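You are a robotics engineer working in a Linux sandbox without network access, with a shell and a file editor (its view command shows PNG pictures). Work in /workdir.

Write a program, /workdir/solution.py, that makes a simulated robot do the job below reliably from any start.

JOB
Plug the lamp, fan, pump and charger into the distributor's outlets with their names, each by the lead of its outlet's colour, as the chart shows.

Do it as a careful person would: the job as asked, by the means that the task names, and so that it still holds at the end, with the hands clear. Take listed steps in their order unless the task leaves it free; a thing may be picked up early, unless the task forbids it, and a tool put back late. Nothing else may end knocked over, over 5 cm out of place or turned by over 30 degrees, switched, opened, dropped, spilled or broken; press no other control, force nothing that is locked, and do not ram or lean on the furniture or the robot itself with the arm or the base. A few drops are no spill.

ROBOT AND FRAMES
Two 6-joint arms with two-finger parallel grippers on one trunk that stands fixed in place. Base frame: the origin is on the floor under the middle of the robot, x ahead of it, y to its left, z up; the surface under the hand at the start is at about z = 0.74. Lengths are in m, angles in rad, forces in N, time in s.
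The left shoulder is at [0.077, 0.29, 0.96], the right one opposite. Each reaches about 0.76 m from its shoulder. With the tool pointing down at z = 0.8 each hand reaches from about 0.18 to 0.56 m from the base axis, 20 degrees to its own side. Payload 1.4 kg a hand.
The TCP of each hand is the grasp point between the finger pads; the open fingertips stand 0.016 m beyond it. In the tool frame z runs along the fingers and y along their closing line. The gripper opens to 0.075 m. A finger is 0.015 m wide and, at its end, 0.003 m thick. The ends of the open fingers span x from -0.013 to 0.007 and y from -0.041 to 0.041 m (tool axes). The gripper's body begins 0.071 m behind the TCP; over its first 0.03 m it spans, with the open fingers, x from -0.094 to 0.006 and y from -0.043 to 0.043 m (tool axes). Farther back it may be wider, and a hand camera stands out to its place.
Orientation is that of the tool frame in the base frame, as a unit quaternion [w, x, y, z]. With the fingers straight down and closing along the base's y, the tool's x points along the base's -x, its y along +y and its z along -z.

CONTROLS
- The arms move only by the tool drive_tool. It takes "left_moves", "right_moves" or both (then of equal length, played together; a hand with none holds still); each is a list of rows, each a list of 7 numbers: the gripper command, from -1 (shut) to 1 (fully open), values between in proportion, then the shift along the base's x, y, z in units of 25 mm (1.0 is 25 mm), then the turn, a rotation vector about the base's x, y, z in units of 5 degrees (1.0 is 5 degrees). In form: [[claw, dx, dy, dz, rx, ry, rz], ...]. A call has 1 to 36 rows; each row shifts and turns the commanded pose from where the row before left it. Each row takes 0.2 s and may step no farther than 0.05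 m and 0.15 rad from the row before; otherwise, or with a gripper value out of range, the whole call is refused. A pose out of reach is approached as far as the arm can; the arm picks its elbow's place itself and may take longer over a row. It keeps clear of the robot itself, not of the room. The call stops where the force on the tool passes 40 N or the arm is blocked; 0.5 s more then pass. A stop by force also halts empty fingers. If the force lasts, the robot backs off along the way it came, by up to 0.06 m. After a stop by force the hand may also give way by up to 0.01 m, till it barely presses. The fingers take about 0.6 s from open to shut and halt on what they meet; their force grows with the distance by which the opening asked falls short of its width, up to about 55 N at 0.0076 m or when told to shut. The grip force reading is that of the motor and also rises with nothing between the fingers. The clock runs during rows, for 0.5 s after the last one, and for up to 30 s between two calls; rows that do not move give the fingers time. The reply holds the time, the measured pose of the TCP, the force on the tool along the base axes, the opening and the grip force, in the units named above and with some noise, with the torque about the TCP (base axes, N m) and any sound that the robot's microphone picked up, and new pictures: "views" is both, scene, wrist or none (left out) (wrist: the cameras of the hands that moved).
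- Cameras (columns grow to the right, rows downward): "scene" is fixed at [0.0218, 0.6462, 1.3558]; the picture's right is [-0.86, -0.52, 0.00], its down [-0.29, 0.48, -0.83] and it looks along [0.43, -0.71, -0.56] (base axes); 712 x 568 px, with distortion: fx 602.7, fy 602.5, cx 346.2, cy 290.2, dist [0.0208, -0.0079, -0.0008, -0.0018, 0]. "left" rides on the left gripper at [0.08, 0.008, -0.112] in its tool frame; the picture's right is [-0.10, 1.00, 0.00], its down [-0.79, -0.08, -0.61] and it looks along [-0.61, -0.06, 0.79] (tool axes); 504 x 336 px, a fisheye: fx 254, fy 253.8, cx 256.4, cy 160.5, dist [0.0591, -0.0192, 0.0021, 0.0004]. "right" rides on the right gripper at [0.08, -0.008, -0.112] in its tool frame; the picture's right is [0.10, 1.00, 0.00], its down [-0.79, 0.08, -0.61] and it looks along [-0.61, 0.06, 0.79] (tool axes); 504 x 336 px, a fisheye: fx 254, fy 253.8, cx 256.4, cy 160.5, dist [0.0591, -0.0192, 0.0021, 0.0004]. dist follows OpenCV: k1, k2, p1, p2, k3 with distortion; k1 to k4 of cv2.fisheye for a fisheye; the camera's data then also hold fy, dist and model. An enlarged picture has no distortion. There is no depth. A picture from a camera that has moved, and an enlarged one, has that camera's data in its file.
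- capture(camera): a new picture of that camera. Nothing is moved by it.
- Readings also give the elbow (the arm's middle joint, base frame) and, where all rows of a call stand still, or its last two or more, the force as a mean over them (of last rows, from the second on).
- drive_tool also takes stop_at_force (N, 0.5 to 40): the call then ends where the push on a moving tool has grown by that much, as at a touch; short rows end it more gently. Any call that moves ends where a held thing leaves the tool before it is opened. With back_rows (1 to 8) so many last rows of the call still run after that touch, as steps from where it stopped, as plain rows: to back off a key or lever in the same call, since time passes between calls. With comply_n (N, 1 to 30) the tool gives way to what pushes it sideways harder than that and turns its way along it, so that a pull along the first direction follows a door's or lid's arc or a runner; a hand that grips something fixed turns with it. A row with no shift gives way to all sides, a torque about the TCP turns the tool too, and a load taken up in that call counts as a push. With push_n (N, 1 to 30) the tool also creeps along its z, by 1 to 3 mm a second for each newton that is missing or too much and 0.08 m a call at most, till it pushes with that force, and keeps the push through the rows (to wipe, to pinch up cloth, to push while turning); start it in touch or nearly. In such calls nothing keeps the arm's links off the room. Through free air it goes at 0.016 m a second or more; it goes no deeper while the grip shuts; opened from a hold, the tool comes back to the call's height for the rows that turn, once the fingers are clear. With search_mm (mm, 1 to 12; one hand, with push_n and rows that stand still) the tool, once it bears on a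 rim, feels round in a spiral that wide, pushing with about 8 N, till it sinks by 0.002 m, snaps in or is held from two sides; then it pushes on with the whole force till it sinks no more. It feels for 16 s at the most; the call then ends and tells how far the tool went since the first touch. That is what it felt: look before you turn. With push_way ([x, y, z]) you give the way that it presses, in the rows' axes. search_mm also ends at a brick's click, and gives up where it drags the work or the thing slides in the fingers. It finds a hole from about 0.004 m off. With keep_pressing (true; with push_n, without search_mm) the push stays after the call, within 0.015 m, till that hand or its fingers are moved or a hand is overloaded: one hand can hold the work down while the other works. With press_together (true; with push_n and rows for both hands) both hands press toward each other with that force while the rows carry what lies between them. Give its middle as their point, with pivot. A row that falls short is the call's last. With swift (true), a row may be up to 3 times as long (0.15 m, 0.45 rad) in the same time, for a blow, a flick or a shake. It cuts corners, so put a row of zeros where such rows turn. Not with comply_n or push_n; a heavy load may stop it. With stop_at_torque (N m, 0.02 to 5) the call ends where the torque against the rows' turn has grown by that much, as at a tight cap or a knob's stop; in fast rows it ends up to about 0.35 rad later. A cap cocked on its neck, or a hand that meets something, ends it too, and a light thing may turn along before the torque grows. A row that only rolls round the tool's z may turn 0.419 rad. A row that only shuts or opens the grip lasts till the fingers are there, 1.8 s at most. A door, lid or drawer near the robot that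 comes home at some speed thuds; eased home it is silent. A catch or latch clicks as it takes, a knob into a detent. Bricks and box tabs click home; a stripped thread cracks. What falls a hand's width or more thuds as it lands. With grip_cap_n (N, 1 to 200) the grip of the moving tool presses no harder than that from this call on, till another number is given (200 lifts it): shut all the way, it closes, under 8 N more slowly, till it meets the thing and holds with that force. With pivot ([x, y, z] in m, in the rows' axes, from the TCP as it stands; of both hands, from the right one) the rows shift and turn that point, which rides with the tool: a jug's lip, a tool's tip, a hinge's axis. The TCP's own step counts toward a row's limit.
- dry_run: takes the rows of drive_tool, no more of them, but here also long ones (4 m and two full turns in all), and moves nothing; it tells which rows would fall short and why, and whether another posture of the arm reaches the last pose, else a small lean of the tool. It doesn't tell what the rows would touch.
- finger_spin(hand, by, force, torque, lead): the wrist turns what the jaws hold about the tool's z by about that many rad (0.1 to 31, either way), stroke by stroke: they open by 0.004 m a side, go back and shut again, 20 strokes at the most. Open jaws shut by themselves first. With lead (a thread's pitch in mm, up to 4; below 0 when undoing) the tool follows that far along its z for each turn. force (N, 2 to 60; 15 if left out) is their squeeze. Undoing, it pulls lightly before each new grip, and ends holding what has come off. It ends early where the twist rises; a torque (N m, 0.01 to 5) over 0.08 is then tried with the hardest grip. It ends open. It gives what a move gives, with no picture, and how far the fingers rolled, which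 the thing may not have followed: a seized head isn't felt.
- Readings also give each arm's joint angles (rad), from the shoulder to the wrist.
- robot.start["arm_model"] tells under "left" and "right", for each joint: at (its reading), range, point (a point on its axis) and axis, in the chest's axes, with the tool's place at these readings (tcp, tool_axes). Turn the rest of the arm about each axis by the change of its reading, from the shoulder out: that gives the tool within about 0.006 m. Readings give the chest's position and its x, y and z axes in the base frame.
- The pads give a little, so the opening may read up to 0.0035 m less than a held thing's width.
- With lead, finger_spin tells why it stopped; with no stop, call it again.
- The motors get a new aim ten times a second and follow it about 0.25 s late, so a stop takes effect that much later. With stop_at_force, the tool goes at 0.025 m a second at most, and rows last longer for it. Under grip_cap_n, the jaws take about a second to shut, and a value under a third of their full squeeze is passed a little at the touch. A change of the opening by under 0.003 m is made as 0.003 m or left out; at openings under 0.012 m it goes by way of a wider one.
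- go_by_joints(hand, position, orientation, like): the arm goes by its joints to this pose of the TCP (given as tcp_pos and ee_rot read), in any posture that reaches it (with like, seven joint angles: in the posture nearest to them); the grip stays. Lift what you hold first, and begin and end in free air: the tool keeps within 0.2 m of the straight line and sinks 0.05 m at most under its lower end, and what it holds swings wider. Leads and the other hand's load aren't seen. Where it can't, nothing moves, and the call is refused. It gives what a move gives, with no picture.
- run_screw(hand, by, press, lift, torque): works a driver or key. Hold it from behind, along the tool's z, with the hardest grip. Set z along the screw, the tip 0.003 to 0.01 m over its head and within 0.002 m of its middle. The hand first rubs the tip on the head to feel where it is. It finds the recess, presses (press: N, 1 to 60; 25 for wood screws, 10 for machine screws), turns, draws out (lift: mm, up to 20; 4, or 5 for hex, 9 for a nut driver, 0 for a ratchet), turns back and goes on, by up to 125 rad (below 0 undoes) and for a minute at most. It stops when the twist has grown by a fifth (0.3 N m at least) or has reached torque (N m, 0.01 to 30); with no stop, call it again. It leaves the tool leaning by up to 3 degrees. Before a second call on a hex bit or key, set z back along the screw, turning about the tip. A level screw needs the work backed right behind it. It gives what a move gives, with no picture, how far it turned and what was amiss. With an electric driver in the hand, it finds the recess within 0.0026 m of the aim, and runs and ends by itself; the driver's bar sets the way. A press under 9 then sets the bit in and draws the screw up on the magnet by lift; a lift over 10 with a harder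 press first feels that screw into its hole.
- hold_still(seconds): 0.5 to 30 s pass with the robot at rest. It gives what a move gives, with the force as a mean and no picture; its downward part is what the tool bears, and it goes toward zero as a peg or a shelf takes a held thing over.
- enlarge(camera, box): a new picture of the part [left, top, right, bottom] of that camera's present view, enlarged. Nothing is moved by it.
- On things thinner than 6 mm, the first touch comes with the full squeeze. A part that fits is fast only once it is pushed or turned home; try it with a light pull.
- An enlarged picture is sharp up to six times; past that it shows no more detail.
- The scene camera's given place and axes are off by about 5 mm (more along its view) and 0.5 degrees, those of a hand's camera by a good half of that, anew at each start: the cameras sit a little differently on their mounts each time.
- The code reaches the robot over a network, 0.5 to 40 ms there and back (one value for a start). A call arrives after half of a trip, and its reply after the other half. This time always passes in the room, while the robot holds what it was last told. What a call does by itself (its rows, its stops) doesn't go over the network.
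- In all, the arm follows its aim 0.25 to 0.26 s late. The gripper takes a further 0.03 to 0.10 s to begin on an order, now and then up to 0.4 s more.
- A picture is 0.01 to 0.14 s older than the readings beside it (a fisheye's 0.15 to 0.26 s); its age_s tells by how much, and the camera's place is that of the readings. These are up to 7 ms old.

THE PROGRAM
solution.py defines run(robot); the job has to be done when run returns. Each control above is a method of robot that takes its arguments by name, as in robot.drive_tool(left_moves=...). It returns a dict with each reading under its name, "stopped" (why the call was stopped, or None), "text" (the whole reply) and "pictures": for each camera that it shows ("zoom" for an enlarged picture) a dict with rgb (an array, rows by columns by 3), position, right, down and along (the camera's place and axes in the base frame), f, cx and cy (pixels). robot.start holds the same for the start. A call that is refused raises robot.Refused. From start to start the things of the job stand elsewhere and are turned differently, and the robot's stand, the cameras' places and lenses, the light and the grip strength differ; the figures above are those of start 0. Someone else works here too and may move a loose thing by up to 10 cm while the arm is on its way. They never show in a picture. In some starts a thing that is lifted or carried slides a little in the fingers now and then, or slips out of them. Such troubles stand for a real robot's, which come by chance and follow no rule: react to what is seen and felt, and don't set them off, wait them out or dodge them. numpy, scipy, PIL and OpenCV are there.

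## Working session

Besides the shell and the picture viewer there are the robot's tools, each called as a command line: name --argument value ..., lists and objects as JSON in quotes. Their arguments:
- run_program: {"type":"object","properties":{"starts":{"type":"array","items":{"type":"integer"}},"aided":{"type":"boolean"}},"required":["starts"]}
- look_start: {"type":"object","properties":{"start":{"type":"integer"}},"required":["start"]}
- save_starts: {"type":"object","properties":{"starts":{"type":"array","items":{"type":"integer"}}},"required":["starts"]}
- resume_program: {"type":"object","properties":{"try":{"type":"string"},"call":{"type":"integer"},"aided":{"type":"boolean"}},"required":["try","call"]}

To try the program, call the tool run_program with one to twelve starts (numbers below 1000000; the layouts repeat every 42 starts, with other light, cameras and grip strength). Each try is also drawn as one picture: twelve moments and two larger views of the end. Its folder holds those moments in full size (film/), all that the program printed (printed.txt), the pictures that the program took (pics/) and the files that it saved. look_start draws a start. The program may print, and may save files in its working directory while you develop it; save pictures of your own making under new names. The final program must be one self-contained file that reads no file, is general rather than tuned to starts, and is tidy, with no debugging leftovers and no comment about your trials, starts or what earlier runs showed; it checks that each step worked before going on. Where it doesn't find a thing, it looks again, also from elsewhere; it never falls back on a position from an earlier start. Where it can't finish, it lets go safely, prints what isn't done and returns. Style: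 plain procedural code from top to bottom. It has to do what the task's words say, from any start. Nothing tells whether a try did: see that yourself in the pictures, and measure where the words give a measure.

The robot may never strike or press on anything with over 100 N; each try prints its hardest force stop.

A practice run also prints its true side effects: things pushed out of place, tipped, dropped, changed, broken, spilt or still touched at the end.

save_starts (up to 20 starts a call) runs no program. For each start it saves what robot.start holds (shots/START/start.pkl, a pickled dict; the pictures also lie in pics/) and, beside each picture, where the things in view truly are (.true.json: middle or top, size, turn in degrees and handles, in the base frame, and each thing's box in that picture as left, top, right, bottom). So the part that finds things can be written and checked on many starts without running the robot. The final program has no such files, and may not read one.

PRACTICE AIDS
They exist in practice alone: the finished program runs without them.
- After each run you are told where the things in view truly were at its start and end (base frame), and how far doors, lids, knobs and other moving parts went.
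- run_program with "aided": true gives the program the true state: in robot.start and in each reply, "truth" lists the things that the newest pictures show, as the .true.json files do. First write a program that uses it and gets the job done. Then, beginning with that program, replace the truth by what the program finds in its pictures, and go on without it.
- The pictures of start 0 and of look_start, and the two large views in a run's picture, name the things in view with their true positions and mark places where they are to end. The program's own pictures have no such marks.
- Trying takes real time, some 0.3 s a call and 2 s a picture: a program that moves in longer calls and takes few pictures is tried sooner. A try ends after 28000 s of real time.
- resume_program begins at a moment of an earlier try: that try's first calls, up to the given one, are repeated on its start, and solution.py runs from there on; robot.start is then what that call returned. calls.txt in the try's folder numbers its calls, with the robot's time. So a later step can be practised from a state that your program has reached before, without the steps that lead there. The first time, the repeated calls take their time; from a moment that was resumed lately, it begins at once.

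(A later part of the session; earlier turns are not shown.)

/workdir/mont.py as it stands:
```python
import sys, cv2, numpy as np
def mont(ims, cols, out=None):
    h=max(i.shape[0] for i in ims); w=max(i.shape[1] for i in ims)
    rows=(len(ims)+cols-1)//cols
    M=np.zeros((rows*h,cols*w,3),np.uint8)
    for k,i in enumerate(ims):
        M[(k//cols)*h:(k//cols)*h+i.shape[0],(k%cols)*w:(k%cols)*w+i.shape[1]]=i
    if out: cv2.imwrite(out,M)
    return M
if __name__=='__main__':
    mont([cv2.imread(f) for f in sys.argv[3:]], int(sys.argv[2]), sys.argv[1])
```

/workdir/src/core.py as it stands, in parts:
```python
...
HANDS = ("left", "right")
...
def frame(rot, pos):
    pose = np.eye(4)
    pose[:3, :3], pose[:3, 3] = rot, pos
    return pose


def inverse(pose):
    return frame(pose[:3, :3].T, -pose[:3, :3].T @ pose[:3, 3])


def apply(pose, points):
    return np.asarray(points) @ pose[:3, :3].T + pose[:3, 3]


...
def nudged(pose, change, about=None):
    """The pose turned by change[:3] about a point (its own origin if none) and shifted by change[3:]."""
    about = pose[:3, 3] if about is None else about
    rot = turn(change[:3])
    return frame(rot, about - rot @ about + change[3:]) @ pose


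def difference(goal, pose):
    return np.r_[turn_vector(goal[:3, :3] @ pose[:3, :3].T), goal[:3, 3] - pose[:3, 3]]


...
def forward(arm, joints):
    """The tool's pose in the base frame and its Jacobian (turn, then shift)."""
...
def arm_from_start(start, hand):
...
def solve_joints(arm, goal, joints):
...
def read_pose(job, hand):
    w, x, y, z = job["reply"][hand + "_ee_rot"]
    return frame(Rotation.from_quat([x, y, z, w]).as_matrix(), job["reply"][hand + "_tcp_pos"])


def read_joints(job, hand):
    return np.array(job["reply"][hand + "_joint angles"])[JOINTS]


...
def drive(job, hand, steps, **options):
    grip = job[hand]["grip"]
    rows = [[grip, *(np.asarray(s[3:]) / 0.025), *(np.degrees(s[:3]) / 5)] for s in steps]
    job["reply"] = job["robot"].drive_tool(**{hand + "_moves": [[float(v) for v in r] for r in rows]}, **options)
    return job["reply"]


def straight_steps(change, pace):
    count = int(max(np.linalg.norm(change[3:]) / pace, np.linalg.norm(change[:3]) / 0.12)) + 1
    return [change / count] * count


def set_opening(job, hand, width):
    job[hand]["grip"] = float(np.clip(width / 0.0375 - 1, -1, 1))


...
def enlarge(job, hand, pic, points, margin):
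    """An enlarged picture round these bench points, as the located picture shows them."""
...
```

```bash
cd /workdir; cat src/plug.py; cat src/exp1.py; cat solution.py | tail -60; cat show.py; cat t1.py
```

```text
# ---------------------------------------------------------------- measuring a plug

PIN_TIP, BODY_FRONT = 0.027, 0.015


def plug_shapes(rounding=0.002):
    """Surface points of a plug's body and of its cord sleeve; x runs from the body's middle to the pin."""
    ways = np.array([[x, y, z] for x in range(-2, 3) for y in range(-2, 3) for z in range(-2, 3)
                     if max(abs(x), abs(y), abs(z)) == 2], float)
    ways /= np.linalg.norm(ways, axis=1, keepdims=True)
    corners = np.array([[x, y, z] for x in (-1, 1) for y in (-1, 1) for z in (-1, 1)])
    inner = np.array([BODY_FRONT, 0.007, 0.007]) - rounding
    body = np.array([c * inner + rounding * w for c in corners for w in ways if (c * w >= 0).all()])
    angles = np.arange(16) * np.pi / 8
    sleeve = np.array([[x, r * np.cos(a), r * np.sin(a)] for x, r in ((-0.015, 0.005), (-0.025, 0.003)) for a in angles])
    return body, sleeve


PLUG_SHAPES = plug_shapes()


def plug_outline(pic, plug):
    """Points of the plug (its own axes) that form its outline in the picture, with inward normals."""
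    hulls = []
    for shape in PLUG_SHAPES:
        uv = project(pic, pic["camera"], apply(plug, shape)).astype(np.float32)
        order = cv2.convexHull(uv, returnPoints=False)[:, 0]
        hulls.append((shape[order], uv[order]))
    per_mm = pic["f"] / np.linalg.norm(plug[:3, 3] - pic["camera"][:3, 3]) / 1000
    points, normals = [], []
    for (shape, uv), (_, other) in zip(hulls, hulls[::-1]):
        side = np.roll(uv, -1, 0) - uv
        length = np.linalg.norm(side, axis=1)
        ends = np.cumsum(length)
        for place in np.arange(0, ends[-1], max(per_mm, 1.0)):
            i = int(np.searchsorted(ends, place, side="right"))
            share = 1 - (ends[i] - place) / length[i]
            point = shape[i] + share * (shape[(i + 1) % len(shape)] - shape[i])
            covered = cv2.pointPolygonTest(other, tuple(map(float, uv[i] + share * side[i])), True) > -per_mm
            if not covered and point[0] > -0.0235:
                normal = np.array([-side[i, 1], side[i, 0]]) / length[i]
                points.append(point)
                normals.append(normal * np.sign(normal @ (uv.mean(0) - uv[i])))
    return np.array(points).reshape(-1, 3), np.array(normals).reshape(-1, 2), per_mm


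def find_outline(pic, plug, colour, reach_mm):
    """Looks across the plug's expected outline for where its colour ends."""
    points, normal, per_mm = plug_outline(pic, plug)
    uv = project(pic, pic["camera"], apply(plug, points))
    reach = max(2.0, reach_mm * per_mm)
    offsets = np.arange(-reach - 2, reach + 2.01, 0.5)
    across = uv[:, None] + offsets[None, :, None] * normal[:, None]
    along = np.stack([-normal[:, 1], normal[:, 0]], 1)
    tint = np.array([[.5, .5, -1], [-.5, -.5, 1], [1, -.7, -.3], [-.5, 1, -.5]], np.float32)[colour]
    image = pic["rgb"].astype(np.float32) @ tint
    value = sum(sample(image, across + k * along[:, None]) for k in (-1, 0, 1)) / 3
    hue = sample(np.ascontiguousarray(pic["maps"][..., colour]), across)
    strength = (value[:, 6:-2] - value[:, 2:-6]) * (0.2 + ramp(hue[:, 8:] - hue[:, :-8], 0.0, 0.3))
    offset, index, found = peak_offsets(strength, offsets[4:-4], reach)
    found &= (strength[np.arange(len(uv)), index] > 7) & ((uv > 3) & (uv < np.array(image.shape[::-1]) - 4)).all(1)
    return points[found], (uv + offset[:, None] * normal)[found], normal[found], per_mm, len(uv)


def fit_plug(pics, colour, plug, cov, reaches=(4, 2, 1, 0.7)):
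    """Lays the plug's outline on the pictures; gives its pose, the covariance and the share of outline that fits."""
    change, information, share = np.zeros(6), 0, 0.0
    for reach in reaches:
        found = [find_outline(pic, nudged(plug, change), colour, reach) for pic in pics]

        def misses(guess):
            return np.concatenate([
                ((project(pic, pic["camera"], apply(nudged(plug, guess), points)) - uv) * normal).sum(1)
                / np.hypot(0.5, 0.12 * per_mm) for pic, (points, uv, normal, per_mm, _) in zip(pics, found)])

        change, information, miss = robust_fit(misses, change, np.zeros(6), cov, 1.2 + 2.5 * (reach - 0.7))
        share = (abs(miss) < 2).sum() / max(1, sum(f[4] for f in found))
    return nudged(plug, change), np.linalg.inv(information + np.linalg.inv(cov)), share

import pickle
def log(s): print(s)
STILL=np.zeros(6)
def go(job,hand,goal,pace=0.04,views='none',still=2,**o):
    reading,j=reading_for(job,hand,goal,read_joints(job,hand))
    r=drive(job,hand,straight_steps(difference(reading,read_pose(job,hand)),pace)+[STILL]*still,views=views,**o)
    d=difference(read_pose(job,hand),reading)
    log(f"{r['time']} go {hand} {np.round(goal[:3,3],3)} miss {np.round(np.degrees(d[:3]),1)} {np.round(d[3:]*1e3,1)} F {r[hand+'_force']} w {r[hand+'_grip_width']} {r['stopped']}")
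    return r
def run(robot):
    job={'robot':robot,'reply':robot.start,'bench':inverse(frame(np.eye(3),[0.485,0.010,0.74]))}
    for h in HANDS: job[h]=arm_from_start(robot.start,h)
    job['edges']=bench_edges({0:.06,1:.02,2:-.02,3:-.06},[.29,.17,-.17,-.29])
    D=[]
    def look(h,goal,pts=None,margin=20,views='wrist',**o):
        r=go(job,h,goal,views=views,**o); p=r['pictures'][h]; T=locate(job,h,[p]); pics=[p]
        if pts is not None: pics.append(enlarge(job,h,p,pts,margin)); T=locate(job,h,pics)
        D.append(dict(T=T,pics=[{k:v for k,v in q.items() if k!='maps'} for q in pics],truth=r.get('truth'),w=r[h+'_grip_width'],scene=r['pictures'].get('scene'))); return T
    h='left'; lean=np.radians(20); set_opening(job,h,0.03)
    look(h,tool_pose([-0.1,0.2,0.18],0,0.1))
    look(h,tool_pose([-0.08,0.25,0.10],0,lean))
    t=[t for t in robot.start['truth'] if t['name']=='green plug'][0]; c=apply(job['bench'],t['centre']); a=np.radians(t['yaw']+90); d=np.array([np.cos(a),np.sin(a),0]); print(t)
    tip=np.array([-0.002,0,0.016])
    G=tool_pose([0,0,0],a,lean); G[:3,3]=c-0.004*d+[0,0,-0.004]-G[:3,:3]@tip
    up=lambda T,z:nudged(T,np.array([0,0,0,0,0,z]))
    look(h,up(G,0.05),[c],50)
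    look(h,G,[c],50,pace=0.01)
    set_opening(job,h,0); drive(job,h,[STILL]*4)
    T=look(h,G,[c],30)
    pin=inverse(T)@frame(turn([0,0,a]),c+0.026*d); print('pin in tool',pin.round(4))
    look(h,up(G,0.06),[c+[0,0,0.06]],30)
    S=lambda x:frame(np.eye(3),[x,0.17,SOCKET_Z])@inverse(pin)
    def tr():
        for t in job['reply']['truth']:
            if t['name']=='green plug' and t['centre'][2]>0.76: print('      TRUE',t['centre'],t['yaw'],t['tilt'])
    go(job,h,up(S(-0.05),0.04))
    look(h,S(-0.015),[[-0.02,0.17,SOCKET_Z]],40); tr()
    look(h,S(-0.004),[[-0.02,0.17,SOCKET_Z]],40,pace=0.005); tr()
    look(h,S(-0.004),[[-0.02,0.17,SOCKET_Z]],40,pace=0.005); tr()
    for k in range(14):
        r=drive(job,h,[np.array([0,0,0,0.003,0,0])]+[STILL]*2,views='wrist')
        print(k,r[h+'_tcp_pos'],r[h+'_mean force'],r['stopped'],[l for l in r['text'].split('\n') if 'sound' in l or 'click' in l],[k for k in r if 'sound' in k]); tr()
        if r[h+'_mean force'][0]<-28: break
    print(r['text'])
    p=r['pictures'][h]; T=locate(job,h,[p]); z=enlarge(job,h,p,[[-0.02,0.17,SOCKET_Z]],40)
    pickle.dump(D,open('log.pkl','wb'))
import numpy as np
def run(robot):
    print([k for k in robot.start])
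    def show(r):
        print(r['time'],r['left_tcp_pos'],r['left_ee_rot'],r['left_force'],r['stopped'],[l for l in r['text'].split('\n') if not l.startswith(('left','right','chest','time'))])
        for t in r.get('truth',[]):
            if t['name']=='green plug' and t['centre'][2]>0.76: print('      TRUE',t['centre'],t['yaw'],t['tilt'])
    Z=[-1,0,0,0,0,0,0]
    show(robot.drive_tool(left_moves=[Z]*3,push_n=20,push_way=[1,0,0],search_mm=3,views='wrist'))
    show(robot.drive_tool(left_moves=[Z]*10,push_n=20,push_way=[1,0,0],views='wrist'))
    robot.enlarge(camera='left',box=[200,100,320,220])
    show(robot.drive_tool(left_moves=[Z]*10,push_n=30,push_way=[1,0,0],views='wrist'))
    robot.enlarge(camera='left',box=[200,100,320,220])
import sys,pickle,numpy as np,cv2,glob
for f in ('core','plug'): exec(open(f'/workdir/src/{f}.py').read(),globals())
from mont import mont
def log(s): print(s)
def up(p): return p['rgb'][::-1,::-1,::-1].copy()
def drawplug(p,P,k=1,im=None):
    if im is None: im=cv2.resize(p['rgb'][...,::-1],None,fx=k,fy=k)
    pts=plug_outline(p,P)[0]
    for a in project(p,p['camera'],apply(P,np.r_[pts,[[0.027,0,0]]])): cv2.circle(im,(int((a[0]+.5)*k),int((a[1]+.5)*k)),1,(255,0,255),-1)
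    return im
from show import *
ims=[]
for run,org in (('006',[0.485,0.010,0.74]),('007',[0.485,0.010,0.74])):
  D=pickle.load(open(f'runs/{run}_start0/log.pkl','rb'))
  for k,d in enumerate(D):
    if len(d['pics'])<2: continue
    p=d['pics'][1]; p['maps']=colour_maps(p['rgb'])
    t=[t for t in d['truth'] if t['name']=='green plug' and abs(t['centre'][0]-0.435)>0.003][0]
    R=turn([0,0,np.radians(t['yaw']+90)]); P=frame(R,np.array(t['centre'])-org-R[:,0]*0.001)
    Q,cov,sh=fit_plug([p],3,P,np.diag([0.05]*3+[0.005]*3)**2)
    e=difference(Q,P); L=inverse(d['T'])@Q
    print(run,k,'share %.2f'%sh,np.degrees(e[:3]).round(1),(e[3:]*1e3).round(1),'sd',np.degrees(np.sqrt(np.diag(cov))[:3]).round(1),(np.sqrt(np.diag(cov))[3:]*1e3).round(1),'tip in tool',(apply(L,[0.027,0,0])*1e3).round(1),L[:3,0].round(3))
    if run=='007': ims.append(drawplug(p,Q))
mont(ims[:6],3,'v/a.png')
# stiffness
st=pickle.load(open('shots/0/start.pkl','rb')); arm=arm_from_start(st,'left')
q=np.array([0.26, 0.717, 1.616, 0.635, 1.576, 0.291]); T,J=forward(arm,q)
L=open('runs/007_start0/printed.txt').read()
T0=nudged(D[-1]['T'],np.zeros(6))
print(J.T@np.r_[0.03,-0.11,0.03,-7.69,0.84,6.33])
```

View /workdir/start0/pics/000_scene.png

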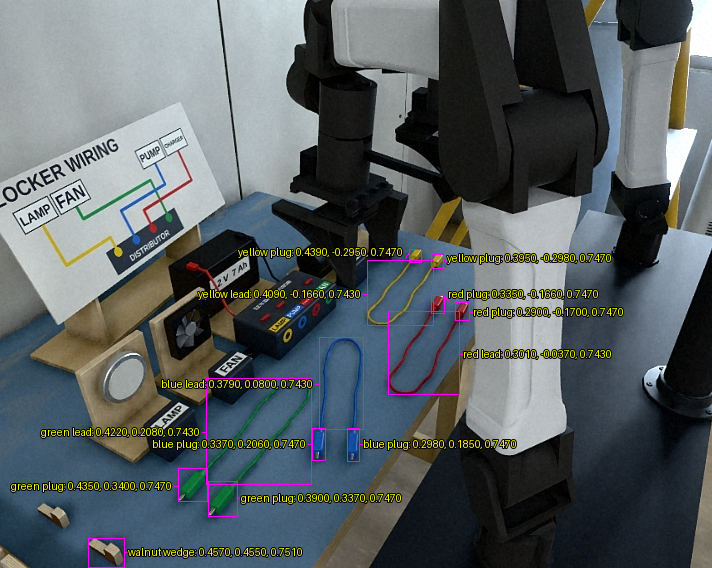

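```bash
cd /workdir; ls runs; cat runs/007_start0/printed.txt | cut -c1-260; cat runs/007_start0/calls.txt | cut -c1-200; ls runs/007_start0/pics
```

```text
004_start0
005_start0
005_start13
005_start9
006_start0
007_start0
008_start0
1.8 go left [-0.1   0.2   0.18] miss [-0.1 -0.1  0.1] [0.8 0.1 2.9] F [0.3, 0.5, 0.0] w 0.0302 None
   locate left n=167 err=[ 3.1 -1.9 -3.2] [ 1.4 -1.2  5.8] new=[ 3.1 -1.9 -3.2] [ 1.4 -1.2  5.8]
3.7 go left [-0.08  0.25  0.1 ] miss [ 0.5 -0.1  0.2] [-0.3 -0.1 -1.4] F [0.5, -0.8, 0.5] w 0.0302 None
   locate left n=116 err=[ 3.8 -1.7 -2.3] [-1.9  0.2  6.5] new=[ 0.2 -0.2 -0. ] [-3.4  0.7  0.4]
{'name': 'green plug', 'centre': [0.39, 0.337, 0.747], 'size': [0.014, 0.014, 0.052], 'yaw': 4.0, 'tilt': 90, 'foot_top_z': [0.74, 0.754]}
7.6 go left [-0.094  0.316  0.067] miss [-0.  -0.5 -0.3] [-0.6 -0.7 -0.2] F [-0.6, 0.1, 0.2] w 0.0302 None
   locate left n=24 err=[ 3.2 -0.6 -3.5] [-2.3 -4.8  6.2] new=[ 0.1 -0.5 -0.2] [ 0.3 -3.8 -0. ]
   locate left n=25 err=[ 3.2 -0.8 -3.5] [-2.5 -4.8  6. ] new=[ 0.  -0.2 -0. ] [-0.2 -0.1 -0.2]
10.0 go left [-0.094  0.316  0.017] miss [-0.3 -0.2 -0.1] [ 1.5 -0.7  3.3] F [-1.0, 0.4, 2.2] w 0.0302 None
   locate left n=30 err=[ 3.2 -0.8 -3.5] [-2.3 -4.1  5.7] new=[ 0.  -0.1  0. ] [ 0.1  0.5 -0.2]
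   locate left n=30 err=[ 3.2 -0.9 -3.5] [-2.1 -3.9  5.5] new=[ 0.  -0.1  0. ] [ 0.1  0.2 -0.2]
12.8 go left [-0.094  0.316  0.017] miss [-0.2  0.  -0.2] [0.3 0.2 2.9] F [0.0, 0.0, 5.3] w 0.0129 None
   locate left n=31 err=[ 3.3 -0.9 -3.5] [-1.9 -4.   5.5] new=[ 0.1 -0.  -0. ] [ 0.2 -0.   0. ]
   locate left n=31 err=[ 3.3 -0.9 -3.5] [-1.9 -4.   5.5] new=[ 0. -0. -0.] [ 0.1 -0.   0. ]
pin in tool [[-9.402e-01  4.000e-03 -3.407e-01 -3.040e-02]
 [ 4.100e-03  1.000e+00  3.000e-04  7.000e-04]
 [ 3.407e-01 -1.100e-03 -9.402e-01  2.500e-02]
 [ 0.000e+00  0.000e+00  0.000e+00  1.000e+00]]
14.2 go left [-0.094  0.316  0.077] miss [0.  0.3 0.3] [-1.4  0.8 -8.8] F [-0.6, -0.8, -0.3] w 0.0129 None
   locate left n=26 err=[ 3.2 -1.  -3.6] [-2.1 -4.2  5.4] new=[-0.  -0.1  0. ] [ 0.2  0.2 -0. ]
   locate left n=25 err=[ 3.2 -1.  -3.5] [-2.1 -4.2  5.3] new=[-0.  -0.1  0. ] [ 0.1  0.1 -0. ]
18.0 go left [-0.087  0.169  0.089] miss [-0.3  0.   0.5] [0.4 1.  0.9] F [-1.0, 0.3, -0.4] w 0.0129 None
19.3 go left [-0.052  0.169  0.049] miss [-0.1  0.   0. ] [-0.7 -0.6  0.9] F [-0.2, -0.2, -0.7] w 0.0129 None
   locate left n=128 err=[ 3.6 -2.7 -2.4] [-3.3 -1.9  5.5] new=[ 0.2 -0.1 -0. ] [-2.6  0.  -0.4]
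   locate left n=137 err=[ 3.6 -3.  -2.2] [-3.7 -2.4  5. ] new=[ 0.  -0.3  0.2] [-0.5 -0.4 -0.6]
      TRUE [0.441, 0.179, 0.777] -90.0 91
21.0 go left [-0.041  0.169  0.049] miss [ 0.1 -0.5  0.1] [ 0.5 -0.1 -0.3] F [-0.3, 0.3, -0.2] w 0.0129 None
   locate left n=129 err=[ 3.6 -2.9 -2.3] [-3.4 -2.5  5.4] new=[ 0.1  0.1 -0. ] [ 0.  -0.2  0.2]
   locate left n=130 err=[ 3.6 -2.9 -2.2] [-3.5 -2.7  5.2] new=[ 0. -0.  0.] [-0.1 -0.2 -0.1]
      TRUE [0.456, 0.179, 0.776] -90.0 91
22.2 go left [-0.041  0.169  0.049] miss [ 0.1 -0.  -0.2] [ 0.3 -0.1  0.2] F [-0.7, 0.4, 0.1] w 0.0129 None
   locate left n=126 err=[ 3.6 -2.9 -2.3] [-3.3 -2.5  5.5] new=[ 0.  0. -0.] [0.1 0.1 0.2]
   locate left n=137 err=[ 3.6 -3.  -2.2] [-3.6 -2.7  5.2] new=[-0.  -0.1  0.1] [-0.3 -0.2 -0.1]
      TRUE [0.456, 0.179, 0.777] -90.0 90
0 [0.4506, 0.1811, 0.785] [-1.32, 0.24, 0.15] None [] []
      TRUE [0.459, 0.179, 0.777] -90.0 90
1 [0.4478, 0.1846, 0.7804] [-1.07, 0.46, -0.07] None [] []
      TRUE [0.456, 0.183, 0.772] -90.0 89
2 [0.4516, 0.1823, 0.7842] [-1.56, 0.21, 0.8] None [] []
      TRUE [0.459, 0.18, 0.776] -90.0 89
3 [0.4519, 0.1823, 0.7845] [-2.43, 0.38, 1.09] None [] []
      TRUE [0.46, 0.18, 0.777] -90.0 89
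4 [0.4522, 0.1828, 0.7849] [-3.33, 0.61, 2.19] None [] []
      TRUE [0.46, 0.18, 0.777] -90.0 88
5 [0.4525, 0.1828, 0.7854] [-4.12, 0.6, 3.06] None [] []
      TRUE [0.46, 0.18, 0.777] -91.0 87
6 [0.4529, 0.1828, 0.7859] [-3.97, 0.25, 2.95] None [] []
      TRUE [0.46, 0.18, 0.777] -91.0 87
7 [0.4532, 0.1829, 0.7863] [-5.05, 0.22, 4.17] None [] []
      TRUE [0.46, 0.18, 0.777] -91.0 86
8 [0.4532, 0.183, 0.7866] [-5.36, 0.31, 3.71] None [] []
      TRUE [0.46, 0.18, 0.778] -91.0 86
9 [0.4534, 0.1829, 0.7869] [-5.62, 0.26, 4.39] None [] []
      TRUE [0.46, 0.18, 0.778] -91.0 85
10 [0.454, 0.183, 0.7875] [-6.72, 0.32, 5.32] None [] []
      TRUE [0.46, 0.18, 0.778] -91.0 84
11 [0.4542, 0.1831, 0.7878] [-6.49, 0.34, 5.38] None [] []
      TRUE [0.46, 0.18, 0.778] -91.0 84
12 [0.4544, 0.1829, 0.7882] [-7.69, 0.72, 6.11] None [] []
      TRUE [0.46, 0.18, 0.779] -91.0 83
13 [0.4546, 0.1829, 0.7884] [-7.69, 0.84, 6.33] None [] []
      TRUE [0.46, 0.18, 0.779] -91.0 83
time: 38.1
left_tcp_pos: [0.4546, 0.1829, 0.7884]
left_ee_rot: [0.083, -0.016, 0.996, -0.021]
left_force: [-8.0, 0.3, 7.2]
left_mean force: [-7.69, 0.84, 6.33]
left_wrist_torque: [0.03, -0.11, 0.03]
left_grip_width: 0.0129
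left_gripper_force: 54.4
left_joint angles: [0.26, 0.717, 0.0, 1.616, 0.635, 1.576, 0.291]
left_elbow: [0.247, 0.2499, 1.1591]
right_tcp_pos: [0.2981, -0.1506, 1.0063]
right_ee_rot: [0.001, -0.001, 1.0, -0.001]
right_force: [-0.5, -0.1, -0.3]
right_mean force: [-0.23, -0.01, 0.17]
right_wrist_torque: [0.01, -0.01, 0.0]
right_grip_width: 0.075
right_gripper_force: 0.1
right_joint angles: [0.489, 0.185, 0.0, 1.517, 1.438, 1.573, 0.487]
right_elbow: [0.12, -0.2678, 1.2199]
left joints allow a turn about the tool's z of: [2.443, -1.745]
chest position: [-0.0002, -0.0001, 0.9601]
chest axes: [[1.0, 0.0, 0.0003], [0.0, 1.0, 0.0], [-0.0003, 0.0, 1.0]]
   locate left n=136 err=[ 3.5 -2.9 -3. ] [-4.1 -2.6  4.1] new=[ 0.1  0.1 -0.2] [-1.3 -0.  -0.4]
1 1.8 s drive_tool
2 3.7 s drive_tool
3 7.6 s drive_tool
4 8.0 s enlarge
5 10.0 s drive_tool
6 10.1 s enlarge
7 11.6 s drive_tool
8 12.8 s drive_tool
9 12.8 s enlarge
10 14.2 s drive_tool
11 14.2 s enlarge
12 18.0 s drive_tool
13 19.3 s drive_tool
14 19.4 s enlarge
15 21.0 s drive_tool
16 21.1 s enlarge
17 22.2 s drive_tool
18 22.3 s enlarge
19 23.5 s drive_tool
20 24.6 s drive_tool
21 25.7 s drive_tool
22 26.8 s drive_tool
23 28.0 s drive_tool
24 29.1 s drive_tool
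25 30.2 s drive_tool
26 31.4 s drive_tool
27 32.5 s drive_tool
28 33.6 s drive_tool
29 34.7 s drive_tool
30 35.9 s drive_tool
31 37.0 s drive_tool
32 38.1 s drive_tool
33 38.1 s enlarge
000_left.json
000_left.png
000_right.json
000_right.png
000_scene.json
000_scene.png
001_left.json
001_left.png
002_left.json
002_left.png
003_left.json
003_left.png
005_zoom.json
005_zoom.png
006_left.json
006_left.png
007_zoom.json
007_zoom.png
009_left.json
009_left.png
011_zoom.json
011_zoom.png
012_left.json
012_left.png
013_zoom.json
013_zoom.png
016_left.json
016_left.png
017_zoom.json
017_zoom.png
018_left.json
018_left.png
019_zoom.json
019_zoom.png
020_left.json
020_left.png
021_zoom.json
021_zoom.png
022_left.json
022_left.png
024_left.json
024_left.png
025_left.json
025_left.png
026_left.json
026_left.png
027_left.json
027_left.png
028_left.json
028_left.png
030_left.json
030_left.png
031_left.json
031_left.png
032_left.json
032_left.png
033_left.json
033_left.png
034_left.json
034_left.png
036_left.json
036_left.png
037_left.json
037_left.png
038_left.json
038_left.png
039_zoom.json
039_zoom.png
```

```bash
cd /workdir; cat > src/exp2.py <<'EOF'

import pickle
def log(s): print(s)
STILL=np.zeros(6)
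def run(robot):
    job={'robot':robot,'reply':robot.start,'bench':inverse(frame(np.eye(3),[0.485,0.010,0.74]))}
    for h in HANDS: job[h]=arm_from_start(robot.start,h)
    h='left'; set_opening(job,h,0); arm=job[h]
    K=np.array([80,80,80,10,10,10.])
    D=[]
    drive(job,h,[STILL]*3)
    cmd=read_pose(job,h); home=cmd.copy(); tip=np.array([-0.032,0,0.025]); tip0=apply(home,tip)
    def step(F,dy=0,dz=0,n=2):
        nonlocal cmd
        q=read_joints(job,h); now=read_pose(job,h)
        goal=nudged(home,np.array([0,0,0,apply(now,tip)[0]-tip0[0],dy,dz]))
        qd=solve_joints(arm,goal,q); T,J=forward(arm,qd)
        f=np.array([F,0,0]); tau=J.T@np.r_[np.cross(T[:3,:3]@tip,f),f]
        new=forward(arm,qd+tau/K)[0]
        ch=difference(new,cmd); m=max(n,len(straight_steps(ch,0.03))); cmd=new
        r=drive(job,h,[ch/m]*m+[STILL]*2,views='wrist')
        now=read_pose(job,h); d=difference(now,home)
        t=[(t['centre'],t['yaw'],t['tilt']) for t in r['truth'] if t['name']=='green plug' and t['centre'][2]>0.76]
        print(F,'tip',((apply(now,tip)-tip0)*1e3).round(1),'rot',np.degrees(d[:3]).round(1),r.get(h+'_mean force'),r[h+'_wrist_torque'],r['stopped'],t,[l for l in r['text'].split('\n') if not l.startswith(('left','right','chest','time'))][:2])
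        D.append(dict(cmd=cmd,q=read_joints(job,h),F=r.get(h+'_mean force'),M=r[h+'_wrist_torque'],now=now))
        return r
    for F in (0.5,1,1,1.5,2,3,4,6,8,10,12,14,16,18,20,23,26,29,32):
        r=step(F,0,-0.0015)
        if r['stopped']: break
    robot.enlarge(camera='left',box=[200,100,320,220])
    print(r['text'])
    for F in (24,16,8,3,0,-2,-4):
        r=step(F,0,-0.0015)
    pickle.dump((D,arm),open('log.pkl','wb'))
EOF
cat src/core.py src/exp2.py > solution.py
```

```text
(no output)
```

resume_program --try "007_start0" --call 18 --aided true

```text
start 0: the program ran to its end; ended at 49 s after 20 calls; force stops 0; side effects: fan lead green a is still touched; picture: runs/009_start0/film.png
truly, at the start (base frame, m): yellow lead middle [0.409, -0.166, 0.743]; yellow plug middle [0.395, -0.298, 0.747], turned -176.0 degrees; yellow plug middle [0.439, -0.295, 0.747], turned -176.0 degrees; green lead middle [0.422, 0.208, 0.743]; green plug middle [0.39, 0.337, 0.747], turned 4.0 degrees; green plug middle [0.435, 0.34, 0.747], turned 4.0 degrees; blue lead middle [0.379, 0.08, 0.743]; blue plug middle [0.298, 0.185, 0.747], turned 28.0 degrees; blue plug middle [0.337, 0.206, 0.747], turned 28.0 degrees; red lead middle [0.301, -0.037, 0.743]; red plug middle [0.29, -0.17, 0.747], turned -175.0 degrees; red plug middle [0.335, -0.166, 0.747], turned -175.0 degrees; walnut wedge middle [0.457, 0.455, 0.751], turned 0.0 degrees
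truly, at the end (base frame, m): yellow lead middle [0.409, -0.166, 0.743]; yellow plug middle [0.395, -0.298, 0.747], turned -176.0 degrees; yellow plug middle [0.439, -0.295, 0.747], turned -176.0 degrees; green lead middle [0.439, 0.162, 0.755]; green plug middle [0.536, 0.181, 0.799], turned -92.0 degrees; green plug middle [0.43, 0.305, 0.747], turned 9.0 degrees; blue lead middle [0.379, 0.08, 0.743]; blue plug middle [0.298, 0.185, 0.747], turned 28.0 degrees; blue plug middle [0.338, 0.206, 0.747], turned 28.0 degrees; red lead middle [0.301, -0.037, 0.743]; red plug middle [0.29, -0.17, 0.747], turned -175.0 degrees; red plug middle [0.335, -0.166, 0.747], turned -175.0 degrees; walnut wedge middle [0.547, 0.455, 0.751], turned 0.0 degrees; wiring chart middle [0.799, 0.084, 0.887], turned -82.0 degrees; walnut wedge middle [0.457, 0.455, 0.751], turned 0.0 degrees; white shelf strip middle [0.5, 0.53, 0.776], turned 0.0 degrees
] None [([0.463, 0.18, 0.776], -90.0, 90)] []
10 tip [11.2  0.1  0.3] rot [-0.4 -0.2  0.1] [-12.48, 0.87, 0.5] [0.0, 0.03, -0.02] None [([0.464, 0.18, 0.776], -91.0, 90)] []
12 tip [ 1.5  0.4 -1.5] rot [ 0.   2.8 -0.4] [-12.62, 0.5, 0.93] [-0.01, 0.03, 0.03] stopped in row 4 (left hand): the arm was blocked; the commanded pose is now the measured one [([0.458, 0.18, 0.776], -91.0, 88)] ['stops so far: 1', 'stopped in row 4 (left hand): the arm was blocked; the commanded pose is now the measured one']
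time: 38.5
left_tcp_pos: [0.45, 0.1826, 0.7845]
left_ee_rot: [0.125, -0.018, 0.992, -0.027]
left_force: [0.6, -0.2, -0.5]
left_mean force: [-12.62, 0.5, 0.93]
left_wrist_torque: [-0.01, 0.03, 0.03]
left_grip_width: 0.0129
left_gripper_force: 55.1
left_joint angles: [0.267, 0.646, 0.0, 1.768, 0.471, 1.588, 0.3]
left_elbow: [0.233, 0.2531, 1.171]
right_tcp_pos: [0.2982, -0.1506, 1.0063]
right_ee_rot: [0.001, -0.001, 1.0, -0.001]
right_force: [0.4, 0.0, 0.4]
right_mean force: [-0.14, 0.1, 0.1]
right_wrist_torque: [-0.03, -0.01, 0.03]
right_grip_width: 0.075
right_gripper_force: 0.0
right_joint angles: [0.489, 0.185, 0.0, 1.517, 1.438, 1.573, 0.487]
right_elbow: [0.121, -0.2679, 1.2202]
left joints allow a turn about the tool's z of: [2.443, -1.745]
chest position: [0.0, -0.0001, 0.9601]
chest axes: [[1.0, 0.0, 0.0], [0.0, 1.0, 0.0], [0.0, 0.0, 1.0]]
stops so far: 1
stopped in row 4 (left hand): the arm was blocked; the commanded pose is now the measured one
24 tip [83.  1. 98.] rot [ -3.8 -21.6   3.7] [0.37, 0.0, -0.29] [0.0, 0.01, 0.01] None [([0.538, 0.179, 0.866], -88.0, 111)] ['stops so far: 1']
16 tip [89.6  4.  25.3] rot [-0.  -3.   0.4] [-4.77, 0.56, 0.41] [-0.03, -0.25, -0.06] None [([0.544, 0.181, 0.8], -90.0, 92)] ['stops so far: 1']
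8 tip [79.5  1.9 20.1] rot [ 0.6  1.9 -0.4] [-4.78, 1.27, 12.41] [-0.01, -0.67, 0.09] None [([0.537, 0.182, 0.799], -91.0, 88)] ['stops so far: 1']
3 tip [76.1  1.3 18.7] rot [ 0.7  1.6 -1.2] [1.53, 1.28, 19.63] [0.05, -0.02, 0.01] None [([0.536, 0.182, 0.799], -91.0, 89)] ['stops so far: 1']
0 tip [72.6  1.7 16.4] rot [ 0.7  2.  -1.3] [3.37, 2.31, 21.35] [0.03, -0.06, 0.02] None [([0.536, 0.181, 0.799], -91.0, 89)] ['stops so far: 1']
-2 tip [71.9  1.5 16.1] rot [ 0.9  1.5 -1.6] [5.16, 2.07, 24.7] [0.04, -0.05, 0.01] None [([0.536, 0.181, 0.799], -92.0, 89)] ['stops so far: 1']
-4 tip [69.4  1.7 11. ] rot [ 1.3  1.9 -2.1] [5.13, 3.51, 25.63] [-0.03, -0.13, 0.0] None [([0.536, 0.181, 0.799], -92.0, 90)] ['stops so far: 1']
```

```bash
cd /workdir; head -16 runs/009_start0/printed.txt | cut -c1-220; cat runs/009_start0/calls.txt | tail -22; ls runs/009_start0/pics | tr '\n' ' '
```

```text
0.5 tip [ 3.9 -0.9 -0.1] rot [-0.2 -0.2  0.1] [-0.65, 0.17, 0.01] [-0.01, 0.03, -0.03] None [([0.46, 0.178, 0.777], -90.0, 91)] []
1 tip [ 3.5  0.5 -0.9] rot [-0.1  0.4 -0.1] [-2.26, 0.14, 1.65] [0.01, -0.05, 0.01] None [([0.459, 0.18, 0.776], -90.0, 90)] []
1 tip [ 3.5  0.5 -1. ] rot [-0.1  0.4 -0.1] [-2.36, 0.46, 1.47] [0.02, -0.04, 0.0] None [([0.459, 0.18, 0.776], -90.0, 90)] []
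1.5 tip [ 4.4  0.6 -0.9] rot [-0.1  0.2 -0.1] [-1.38, 0.08, 1.47] [-0.01, -0.03, 0.02] None [([0.46, 0.18, 0.776], -90.0, 90)] []
2 tip [ 5.   0.6 -0.8] rot [-0.1  0.1  0.1] [-2.41, 0.34, 1.61] [-0.03, -0.05, -0.02] None [([0.46, 0.18, 0.776], -90.0, 90)] []
3 tip [ 5.7  0.5 -0.5] rot [-0.   0.2 -0. ] [-3.21, 0.5, -0.36] [-0.02, 0.03, 0.04] None [([0.461, 0.18, 0.776], -90.0, 90)] []
4 tip [ 6.5  0.6 -0.6] rot [-0.   0.2 -0. ] [-5.21, 0.48, 0.21] [0.01, 0.01, 0.03] None [([0.461, 0.18, 0.776], -90.0, 90)] []
6 tip [ 8.   0.6 -0.4] rot [-0.1  0.   0.1] [-6.54, 0.35, 1.28] [-0.02, 0.03, -0.01] None [([0.462, 0.18, 0.776], -90.0, 90)] []
8 tip [ 9.9  0.5 -0. ] rot [-0.2 -0.1  0.1] [-9.45, 0.74, 0.08] [-0.01, 0.06, -0.03] None [([0.463, 0.18, 0.776], -90.0, 90)] []
10 tip [11.2  0.1  0.3] rot [-0.4 -0.2  0.1] [-12.48, 0.87, 0.5] [0.0, 0.03, -0.02] None [([0.464, 0.18, 0.776], -91.0, 90)] []
12 tip [ 1.5  0.4 -1.5] rot [ 0.   2.8 -0.4] [-12.62, 0.5, 0.93] [-0.01, 0.03, 0.03] stopped in row 4 (left hand): the arm was blocked; the commanded pose is now the measured one [([0.458, 0.18, 0.776], -91.0, 88)] ['sto
time: 38.5
left_tcp_pos: [0.45, 0.1826, 0.7845]
left_ee_rot: [0.125, -0.018, 0.992, -0.027]
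left_force: [0.6, -0.2, -0.5]
left_mean force: [-12.62, 0.5, 0.93]
17 22.2 s drive_tool
18 22.3 s enlarge
19 23.4 s drive_tool
20 24.7 s drive_tool
21 26.1 s drive_tool
22 27.4 s drive_tool
23 28.7 s drive_tool
24 30.1 s drive_tool
25 31.4 s drive_tool
26 32.7 s drive_tool
27 34.0 s drive_tool
28 35.4 s drive_tool
29 36.7 s drive_tool
30 38.5 s drive_tool
31 38.5 s enlarge
32 40.3 s drive_tool
33 41.8 s drive_tool
34 43.3 s drive_tool
35 44.7 s drive_tool
36 46.0 s drive_tool
37 47.3 s drive_tool
38 48.6 s drive_tool
023_zoom.json 023_zoom.png 025_left.json 025_left.png 026_left.json 026_left.png 027_left.json 027_left.png 029_left.json 029_left.png 030_left.json 030_left.png 031_left.json 031_left.png 032_left.json 032_left.png 034_left.json 034_left.png 035_left.json 035_left.png 036_left.json 036_left.png 037_left.json 037_left.png 039_zoom.json 039_zoom.png 040_left.json 040_left.png 041_left.json 041_left.png 042_left.json 042_left.png 043_left.json 043_left.png 045_left.json 045_left.png 046_left.json 046_left.png 047_left.json 047_left.png 
```

```bash
cd /workdir; cat runs/008_start0/printed.txt | cut -c1-600; tail -5 runs/008_start0/calls.txt; rm -f v/*.png; python -c "
import cv2
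from mont import mont
ims=[cv2.imread(f'runs/009_start0/pics/{n}.png')[::-1,::-1] for n in ('025_left','035_left','036_left')]
ims=[cv2.resize(i[110:250,170:330],None,fx=3.6,fy=3.6,interpolation=cv2.INTER_CUBIC) for i in ims]+[cv2.imread('runs/009_start0/pics/039_zoom.png')[::-1,::-1].copy()]
mont(ims,2,'v/a.png')"
```

```text
['stopped', 'text', 'time', 'left_tcp_pos', 'left_ee_rot', 'left_force', 'left_wrist_torque', 'left_grip_width', 'left_gripper_force', 'left_joint angles', 'left_elbow', 'right_tcp_pos', 'right_ee_rot', 'right_force', 'right_wrist_torque', 'right_grip_width', 'right_gripper_force', 'right_joint angles', 'right_elbow', 'chest position', 'chest axes', '6.20 times; it has an f, cx and cy of its own', 'truth', 'pictures', 'arm_model']
33.2 [0.4598, 0.1833, 0.7944] [0.019, -0.011, 1.0, -0.017] [-10.9, -1.7, 1.9] None ['the left tool went since the first touch: [0.005, 0.0004, 0.0062]']
      TRUE [0.463, 0.181, 0.782] -92.0 75
35.8 [0.4641, 0.1826, 0.7991] [-0.056, -0.014, 0.998, -0.013] [-17.9, 0.8, 4.2] None []
      TRUE [0.464, 0.181, 0.786] -92.0 67
38.7 [0.4514, 0.1793, 0.8167] [-0.164, -0.041, 0.986, 0.002] [0.8, -0.9, 0.0] stopped in row 10 (left hand): the arm was blocked (hand on something outside); the commanded pose is now the measured one ['stops so far: 1', 'stopped in row 10 (left hand): the arm was blocked (hand on something outside); the commanded pose is now the measured one']
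      TRUE [0.442, 0.18, 0.795] -90.0 53
19 33.2 s drive_tool
20 35.8 s drive_tool
21 35.8 s enlarge
22 38.7 s drive_tool
23 38.7 s enlarge
```

View /workdir/v/a.png

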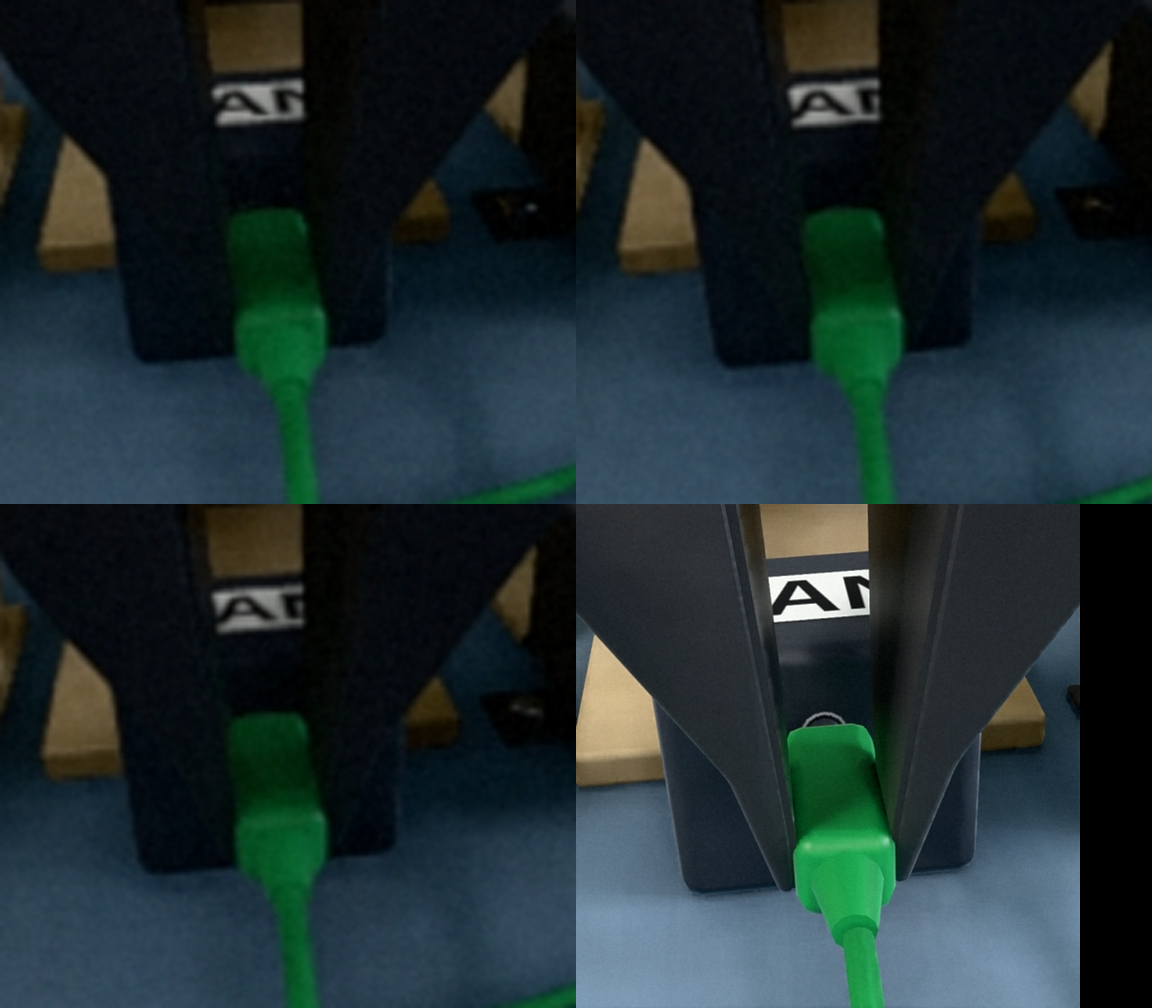

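```bash
cd /workdir; python - <<'EOF'
from show import *
D,arm=pickle.load(open('runs/009_start0/log.pkl','rb'))
for d in D[:10]:
    qc=solve_joints(arm,d['cmd'],d['q']); T,J=forward(arm,d['q']); tau=J.T@np.r_[d['M'],d['F']]
    print((qc-d['q']).round(3),(-tau).round(2),(difference(d['cmd'],d['now'])[3:]*1e3).round(0),np.degrees(difference(d['cmd'],d['now'])[:3]).round(1))
K=np.array([80,80,80,10,10,10.]); q=D[5]['q']; T,J=forward(arm,q); tip=np.array([-0.032,0,0.025])
for F in (10,15,20,25,30):
    f=np.array([F,0,0]); tau=J.T@np.r_[np.cross(T[:3,:3]@tip,f),f]
    d=difference(forward(arm,q+tau/K)[0],T); print(F,(tau/K).round(2),(d[3:]*1e3).round(0),np.degrees(d[:3]).round(1))
EOF
```

```text
[-0.    -0.005  0.012 -0.018  0.005 -0.   ] [-0.04 -0.14 -0.29 -0.19  0.03  0.03] [0. 0. 0.] [ 0.1 -0.7  0. ]
[ 0.001 -0.004  0.002 -0.037  0.01   0.004] [-0.2   0.29 -0.43 -0.44  0.07  0.  ] [ 9. -1.  2.] [-0.1 -2.2  0.3]
[ 0.002 -0.005  0.004 -0.036  0.01   0.005] [-0.1   0.18 -0.56 -0.5   0.02  0.03] [ 8. -1.  2.] [-0.1 -2.2  0.3]
[ 0.001 -0.006  0.003 -0.047  0.013  0.004] [-0.11  0.37 -0.15 -0.25  0.06 -0.02] [12. -2.  4.] [-0.2 -3.   0.4]
[-0.    -0.006 -0.003 -0.057  0.014 -0.   ] [-0.17  0.26 -0.51 -0.48  0.09  0.03] [16. -2.  5.] [-0.3 -3.8  0.3]
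[-0.002 -0.008 -0.005 -0.085  0.018  0.002] [-0.14 -0.73 -1.37 -0.82  0.08 -0.02] [24. -3.  8.] [-0.7 -5.7  0.6]
[-0.004 -0.012 -0.008 -0.111  0.023  0.003] [-0.4  -0.84 -1.97 -1.25  0.15  0.  ] [32. -4. 12.] [-0.9 -7.6  0.8]
[-0.006 -0.017 -0.02  -0.156  0.031  0.001] [-0.64 -0.65 -2.21 -1.53  0.29  0.02] [48. -5. 20.] [ -1.2 -11.    1.1]
[-0.01  -0.018 -0.032 -0.202  0.043  0.002] [-0.85 -1.66 -3.65 -2.31  0.36  0.07] [63. -6. 29.] [ -1.6 -14.5   1.6]
[-0.012 -0.019 -0.048 -0.248  0.054  0.001] [-1.14 -1.99 -4.67 -2.98  0.46  0.07] [80. -6. 39.] [ -1.9 -18.1   2.1]
10 [-0.01 -0.02 -0.05 -0.25  0.05  0.  ] [81. -6. 40.] [ -2.3 -18.3   2.1]
15 [-0.02 -0.03 -0.07 -0.37  0.08  0.  ] [117.  -7.  70.] [ -3.4 -27.5   3.5]
20 [-0.03 -0.05 -0.1  -0.49  0.1   0.  ] [150.  -7. 104.] [ -4.6 -36.6   5.1]
25 [-0.04 -0.06 -0.12 -0.62  0.13  0.  ] [178.  -5. 143.] [ -5.9 -45.6   6.8]
30 [-0.04 -0.07 -0.15 -0.74  0.15  0.  ] [201.  -2. 186.] [ -7.3 -54.6   8.7]
```

```bash
cd /workdir; cat > src/exp2.py <<'EOF'

import pickle
def log(s): print(s)
STILL=np.zeros(6)
def run(robot):
    job={'robot':robot,'reply':robot.start,'bench':inverse(frame(np.eye(3),[0.485,0.010,0.74]))}
    for h in HANDS: job[h]=arm_from_start(robot.start,h)
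    h='left'; set_opening(job,h,0); arm=job[h]
    K=np.array([95,95,95,12,10,10.])
    drive(job,h,[STILL]*3)
    cmd=read_pose(job,h); home=cmd.copy(); tip=np.array([-0.032,0,0.025]); tip0=apply(home,tip)
    def aim(F,dy=0,dz=0):
        q=read_joints(job,h); now=read_pose(job,h)
        goal=nudged(home,np.array([0,0,0,apply(now,tip)[0]-tip0[0],dy,dz]))
        qd=solve_joints(arm,goal,q); T,J=forward(arm,qd)
        f=np.array([F,0,0]); tau=J.T@np.r_[np.cross(T[:3,:3]@tip,f),f]
        return forward(arm,qd+tau/K)[0]
    def show(F,r):
        now=read_pose(job,h); d=difference(now,home)
        t=[(t['centre'],t['yaw'],t['tilt']) for t in r['truth'] if t['name']=='green plug' and t['centre'][2]>0.76]
        print(F,r['time'],'tip',((apply(now,tip)-tip0)*1e3).round(1),'rot',np.degrees(d[:3]).round(1),r.get(h+'_mean force'),r[h+'_force'],r[h+'_wrist_torque'],t,[l for l in r['text'].split('\n') if not l.startswith(('left','right','chest','time'))][:3])
    def step(F,dy=0,dz=0,n=2):
        nonlocal cmd
        new=aim(F,dy,dz)
        ch=difference(new,cmd); m=max(n,len(straight_steps(ch,0.03))); cmd=new
        show(F,drive(job,h,[ch/m]*m+[STILL]*2,views='wrist'))
    for F in (0.5,1,2,4,7,10): step(F,0,-0.001)
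    F0=10
    for F in (14,18,22,26):
        a,b=aim(F0,0,-0.001),aim(F,0,-0.001); ch=difference(b,a); ch[3]=0
        show(F,drive(job,h,[ch*s for s in (.2,.17,.15,.12,.1,.08,.07,.06,.05)]+[STILL]*6,views='wrist',push_n=F,push_way=[1,0,0]))
        F0=F
        if job['reply']['stopped']: break
        show('hold',drive(job,h,[STILL]*2,views='wrist'))
        if job['reply']['stopped']: break
    robot.enlarge(camera='left',box=[200,100,320,220])
EOF
cat src/core.py src/exp2.py > solution.py
```

```text
(no output)
```

resume_program --try "007_start0" --call 18 --aided true

```text
start 0: the program ran to its end; ended at 40 s after 11 calls; force stops 0; side effects: fan lead green a is still touched; picture: runs/010_start0/film.png
truly, at the start (base frame, m): yellow lead middle [0.409, -0.166, 0.743]; yellow plug middle [0.395, -0.298, 0.747], turned -176.0 degrees; yellow plug middle [0.439, -0.295, 0.747], turned -176.0 degrees; green lead middle [0.422, 0.208, 0.743]; green plug middle [0.39, 0.337, 0.747], turned 4.0 degrees; green plug middle [0.435, 0.34, 0.747], turned 4.0 degrees; blue lead middle [0.379, 0.08, 0.743]; blue plug middle [0.298, 0.185, 0.747], turned 28.0 degrees; blue plug middle [0.337, 0.206, 0.747], turned 28.0 degrees; red lead middle [0.301, -0.037, 0.743]; red plug middle [0.29, -0.17, 0.747], turned -175.0 degrees; red plug middle [0.335, -0.166, 0.747], turned -175.0 degrees; walnut wedge middle [0.457, 0.455, 0.751], turned 0.0 degrees
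truly, at the end (base frame, m): yellow lead middle [0.409, -0.166, 0.743]; yellow plug middle [0.395, -0.298, 0.747], turned -176.0 degrees; yellow plug middle [0.439, -0.295, 0.747], turned -176.0 degrees; green lead middle [0.396, 0.139, 0.75]; green plug middle [0.468, 0.18, 0.777], turned -90.0 degrees; green plug middle [0.425, 0.281, 0.747], turned -8.0 degrees; blue lead middle [0.379, 0.08, 0.743]; blue plug middle [0.298, 0.185, 0.747], turned 28.0 degrees; blue plug middle [0.338, 0.206, 0.747], turned 28.0 degrees; red lead middle [0.301, -0.037, 0.743]; red plug middle [0.29, -0.17, 0.747], turned -175.0 degrees; red plug middle [0.335, -0.166, 0.747], turned -175.0 degrees; walnut wedge middle [0.457, 0.455, 0.751], turned 0.0 degrees; walnut wedge middle [0.547, 0.455, 0.751], turned 0.0 degrees; wiring chart middle [0.799, 0.084, 0.887], turned -82.0 degrees; white shelf strip middle [0.5, 0.53, 0.776], turned 0.0 degrees
0.5 24.8 tip [4.  0.1 0.6] rot [-0.1 -0.2  0.2] [-0.45, 0.11, 0.18] [-1.0, -0.3, 0.3] [-0.01, 0.03, -0.03] [([0.46, 0.18, 0.777], -90.0, 91)] []
1 26.1 tip [ 3.8  0.5 -0.6] rot [-0.   0.5  0.1] [-2.12, 0.47, 0.29] [-0.6, 1.6, 0.4] [0.0, 0.01, 0.02] [([0.46, 0.18, 0.776], -90.0, 90)] []
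2 27.4 tip [ 4.4  0.7 -0.8] rot [0.1 0.2 0.1] [-2.83, 0.5, 0.7] [-2.1, 1.3, 0.2] [-0.01, 0.01, 0.04] [([0.46, 0.18, 0.776], -90.0, 90)] []
4 28.8 tip [ 5.7  0.7 -0.2] rot [-0.  -0.1  0.1] [-3.46, 0.54, 0.55] [-3.3, -0.4, 0.6] [0.0, 0.0, 0.01] [([0.461, 0.18, 0.776], -90.0, 90)] []
7 30.1 tip [7.8 0.8 0. ] rot [ 0.  -0.  -0.1] [-6.07, -0.21, 0.34] [-5.5, 0.7, 0.9] [0.01, 0.02, 0.0] [([0.462, 0.18, 0.776], -91.0, 90)] []
10 31.4 tip [10.   0.4  0.1] rot [ 0.  -0.1  0. ] [-9.03, 0.1, -0.56] [-8.4, -0.8, 0.1] [-0.06, 0.05, 0.04] [([0.463, 0.18, 0.776], -90.0, 90)] []
14 35.0 tip [12.2  0.2  0.5] rot [0.2 0.6 0.1] [-15.35, 0.66, 0.82] [-13.4, -0.1, 0.9] [-0.01, 0.09, 0.0] [([0.464, 0.18, 0.777], -91.0, 89)] []
hold 35.9 tip [12.3  0.2  0.5] rot [0.2 0.6 0.1] [-13.73, 0.09, 1.02] [-14.1, 0.2, 1.8] [-0.02, 0.07, 0.0] [([0.464, 0.18, 0.777], -91.0, 89)] []
18 39.9 tip [11.7  0.4 -0.6] rot [ 0.3  2.3 -0. ] [-19.25, 0.42, 0.94] [-0.2, 0.2, -2.2] [-0.01, 0.14, 0.0] [([0.468, 0.18, 0.777], -90.0, 88)] ['heard: snap', 'stops so far: 1', 'stopped in row 15 (left hand): the arm was blocked; the commanded pose is now the measured one']
```

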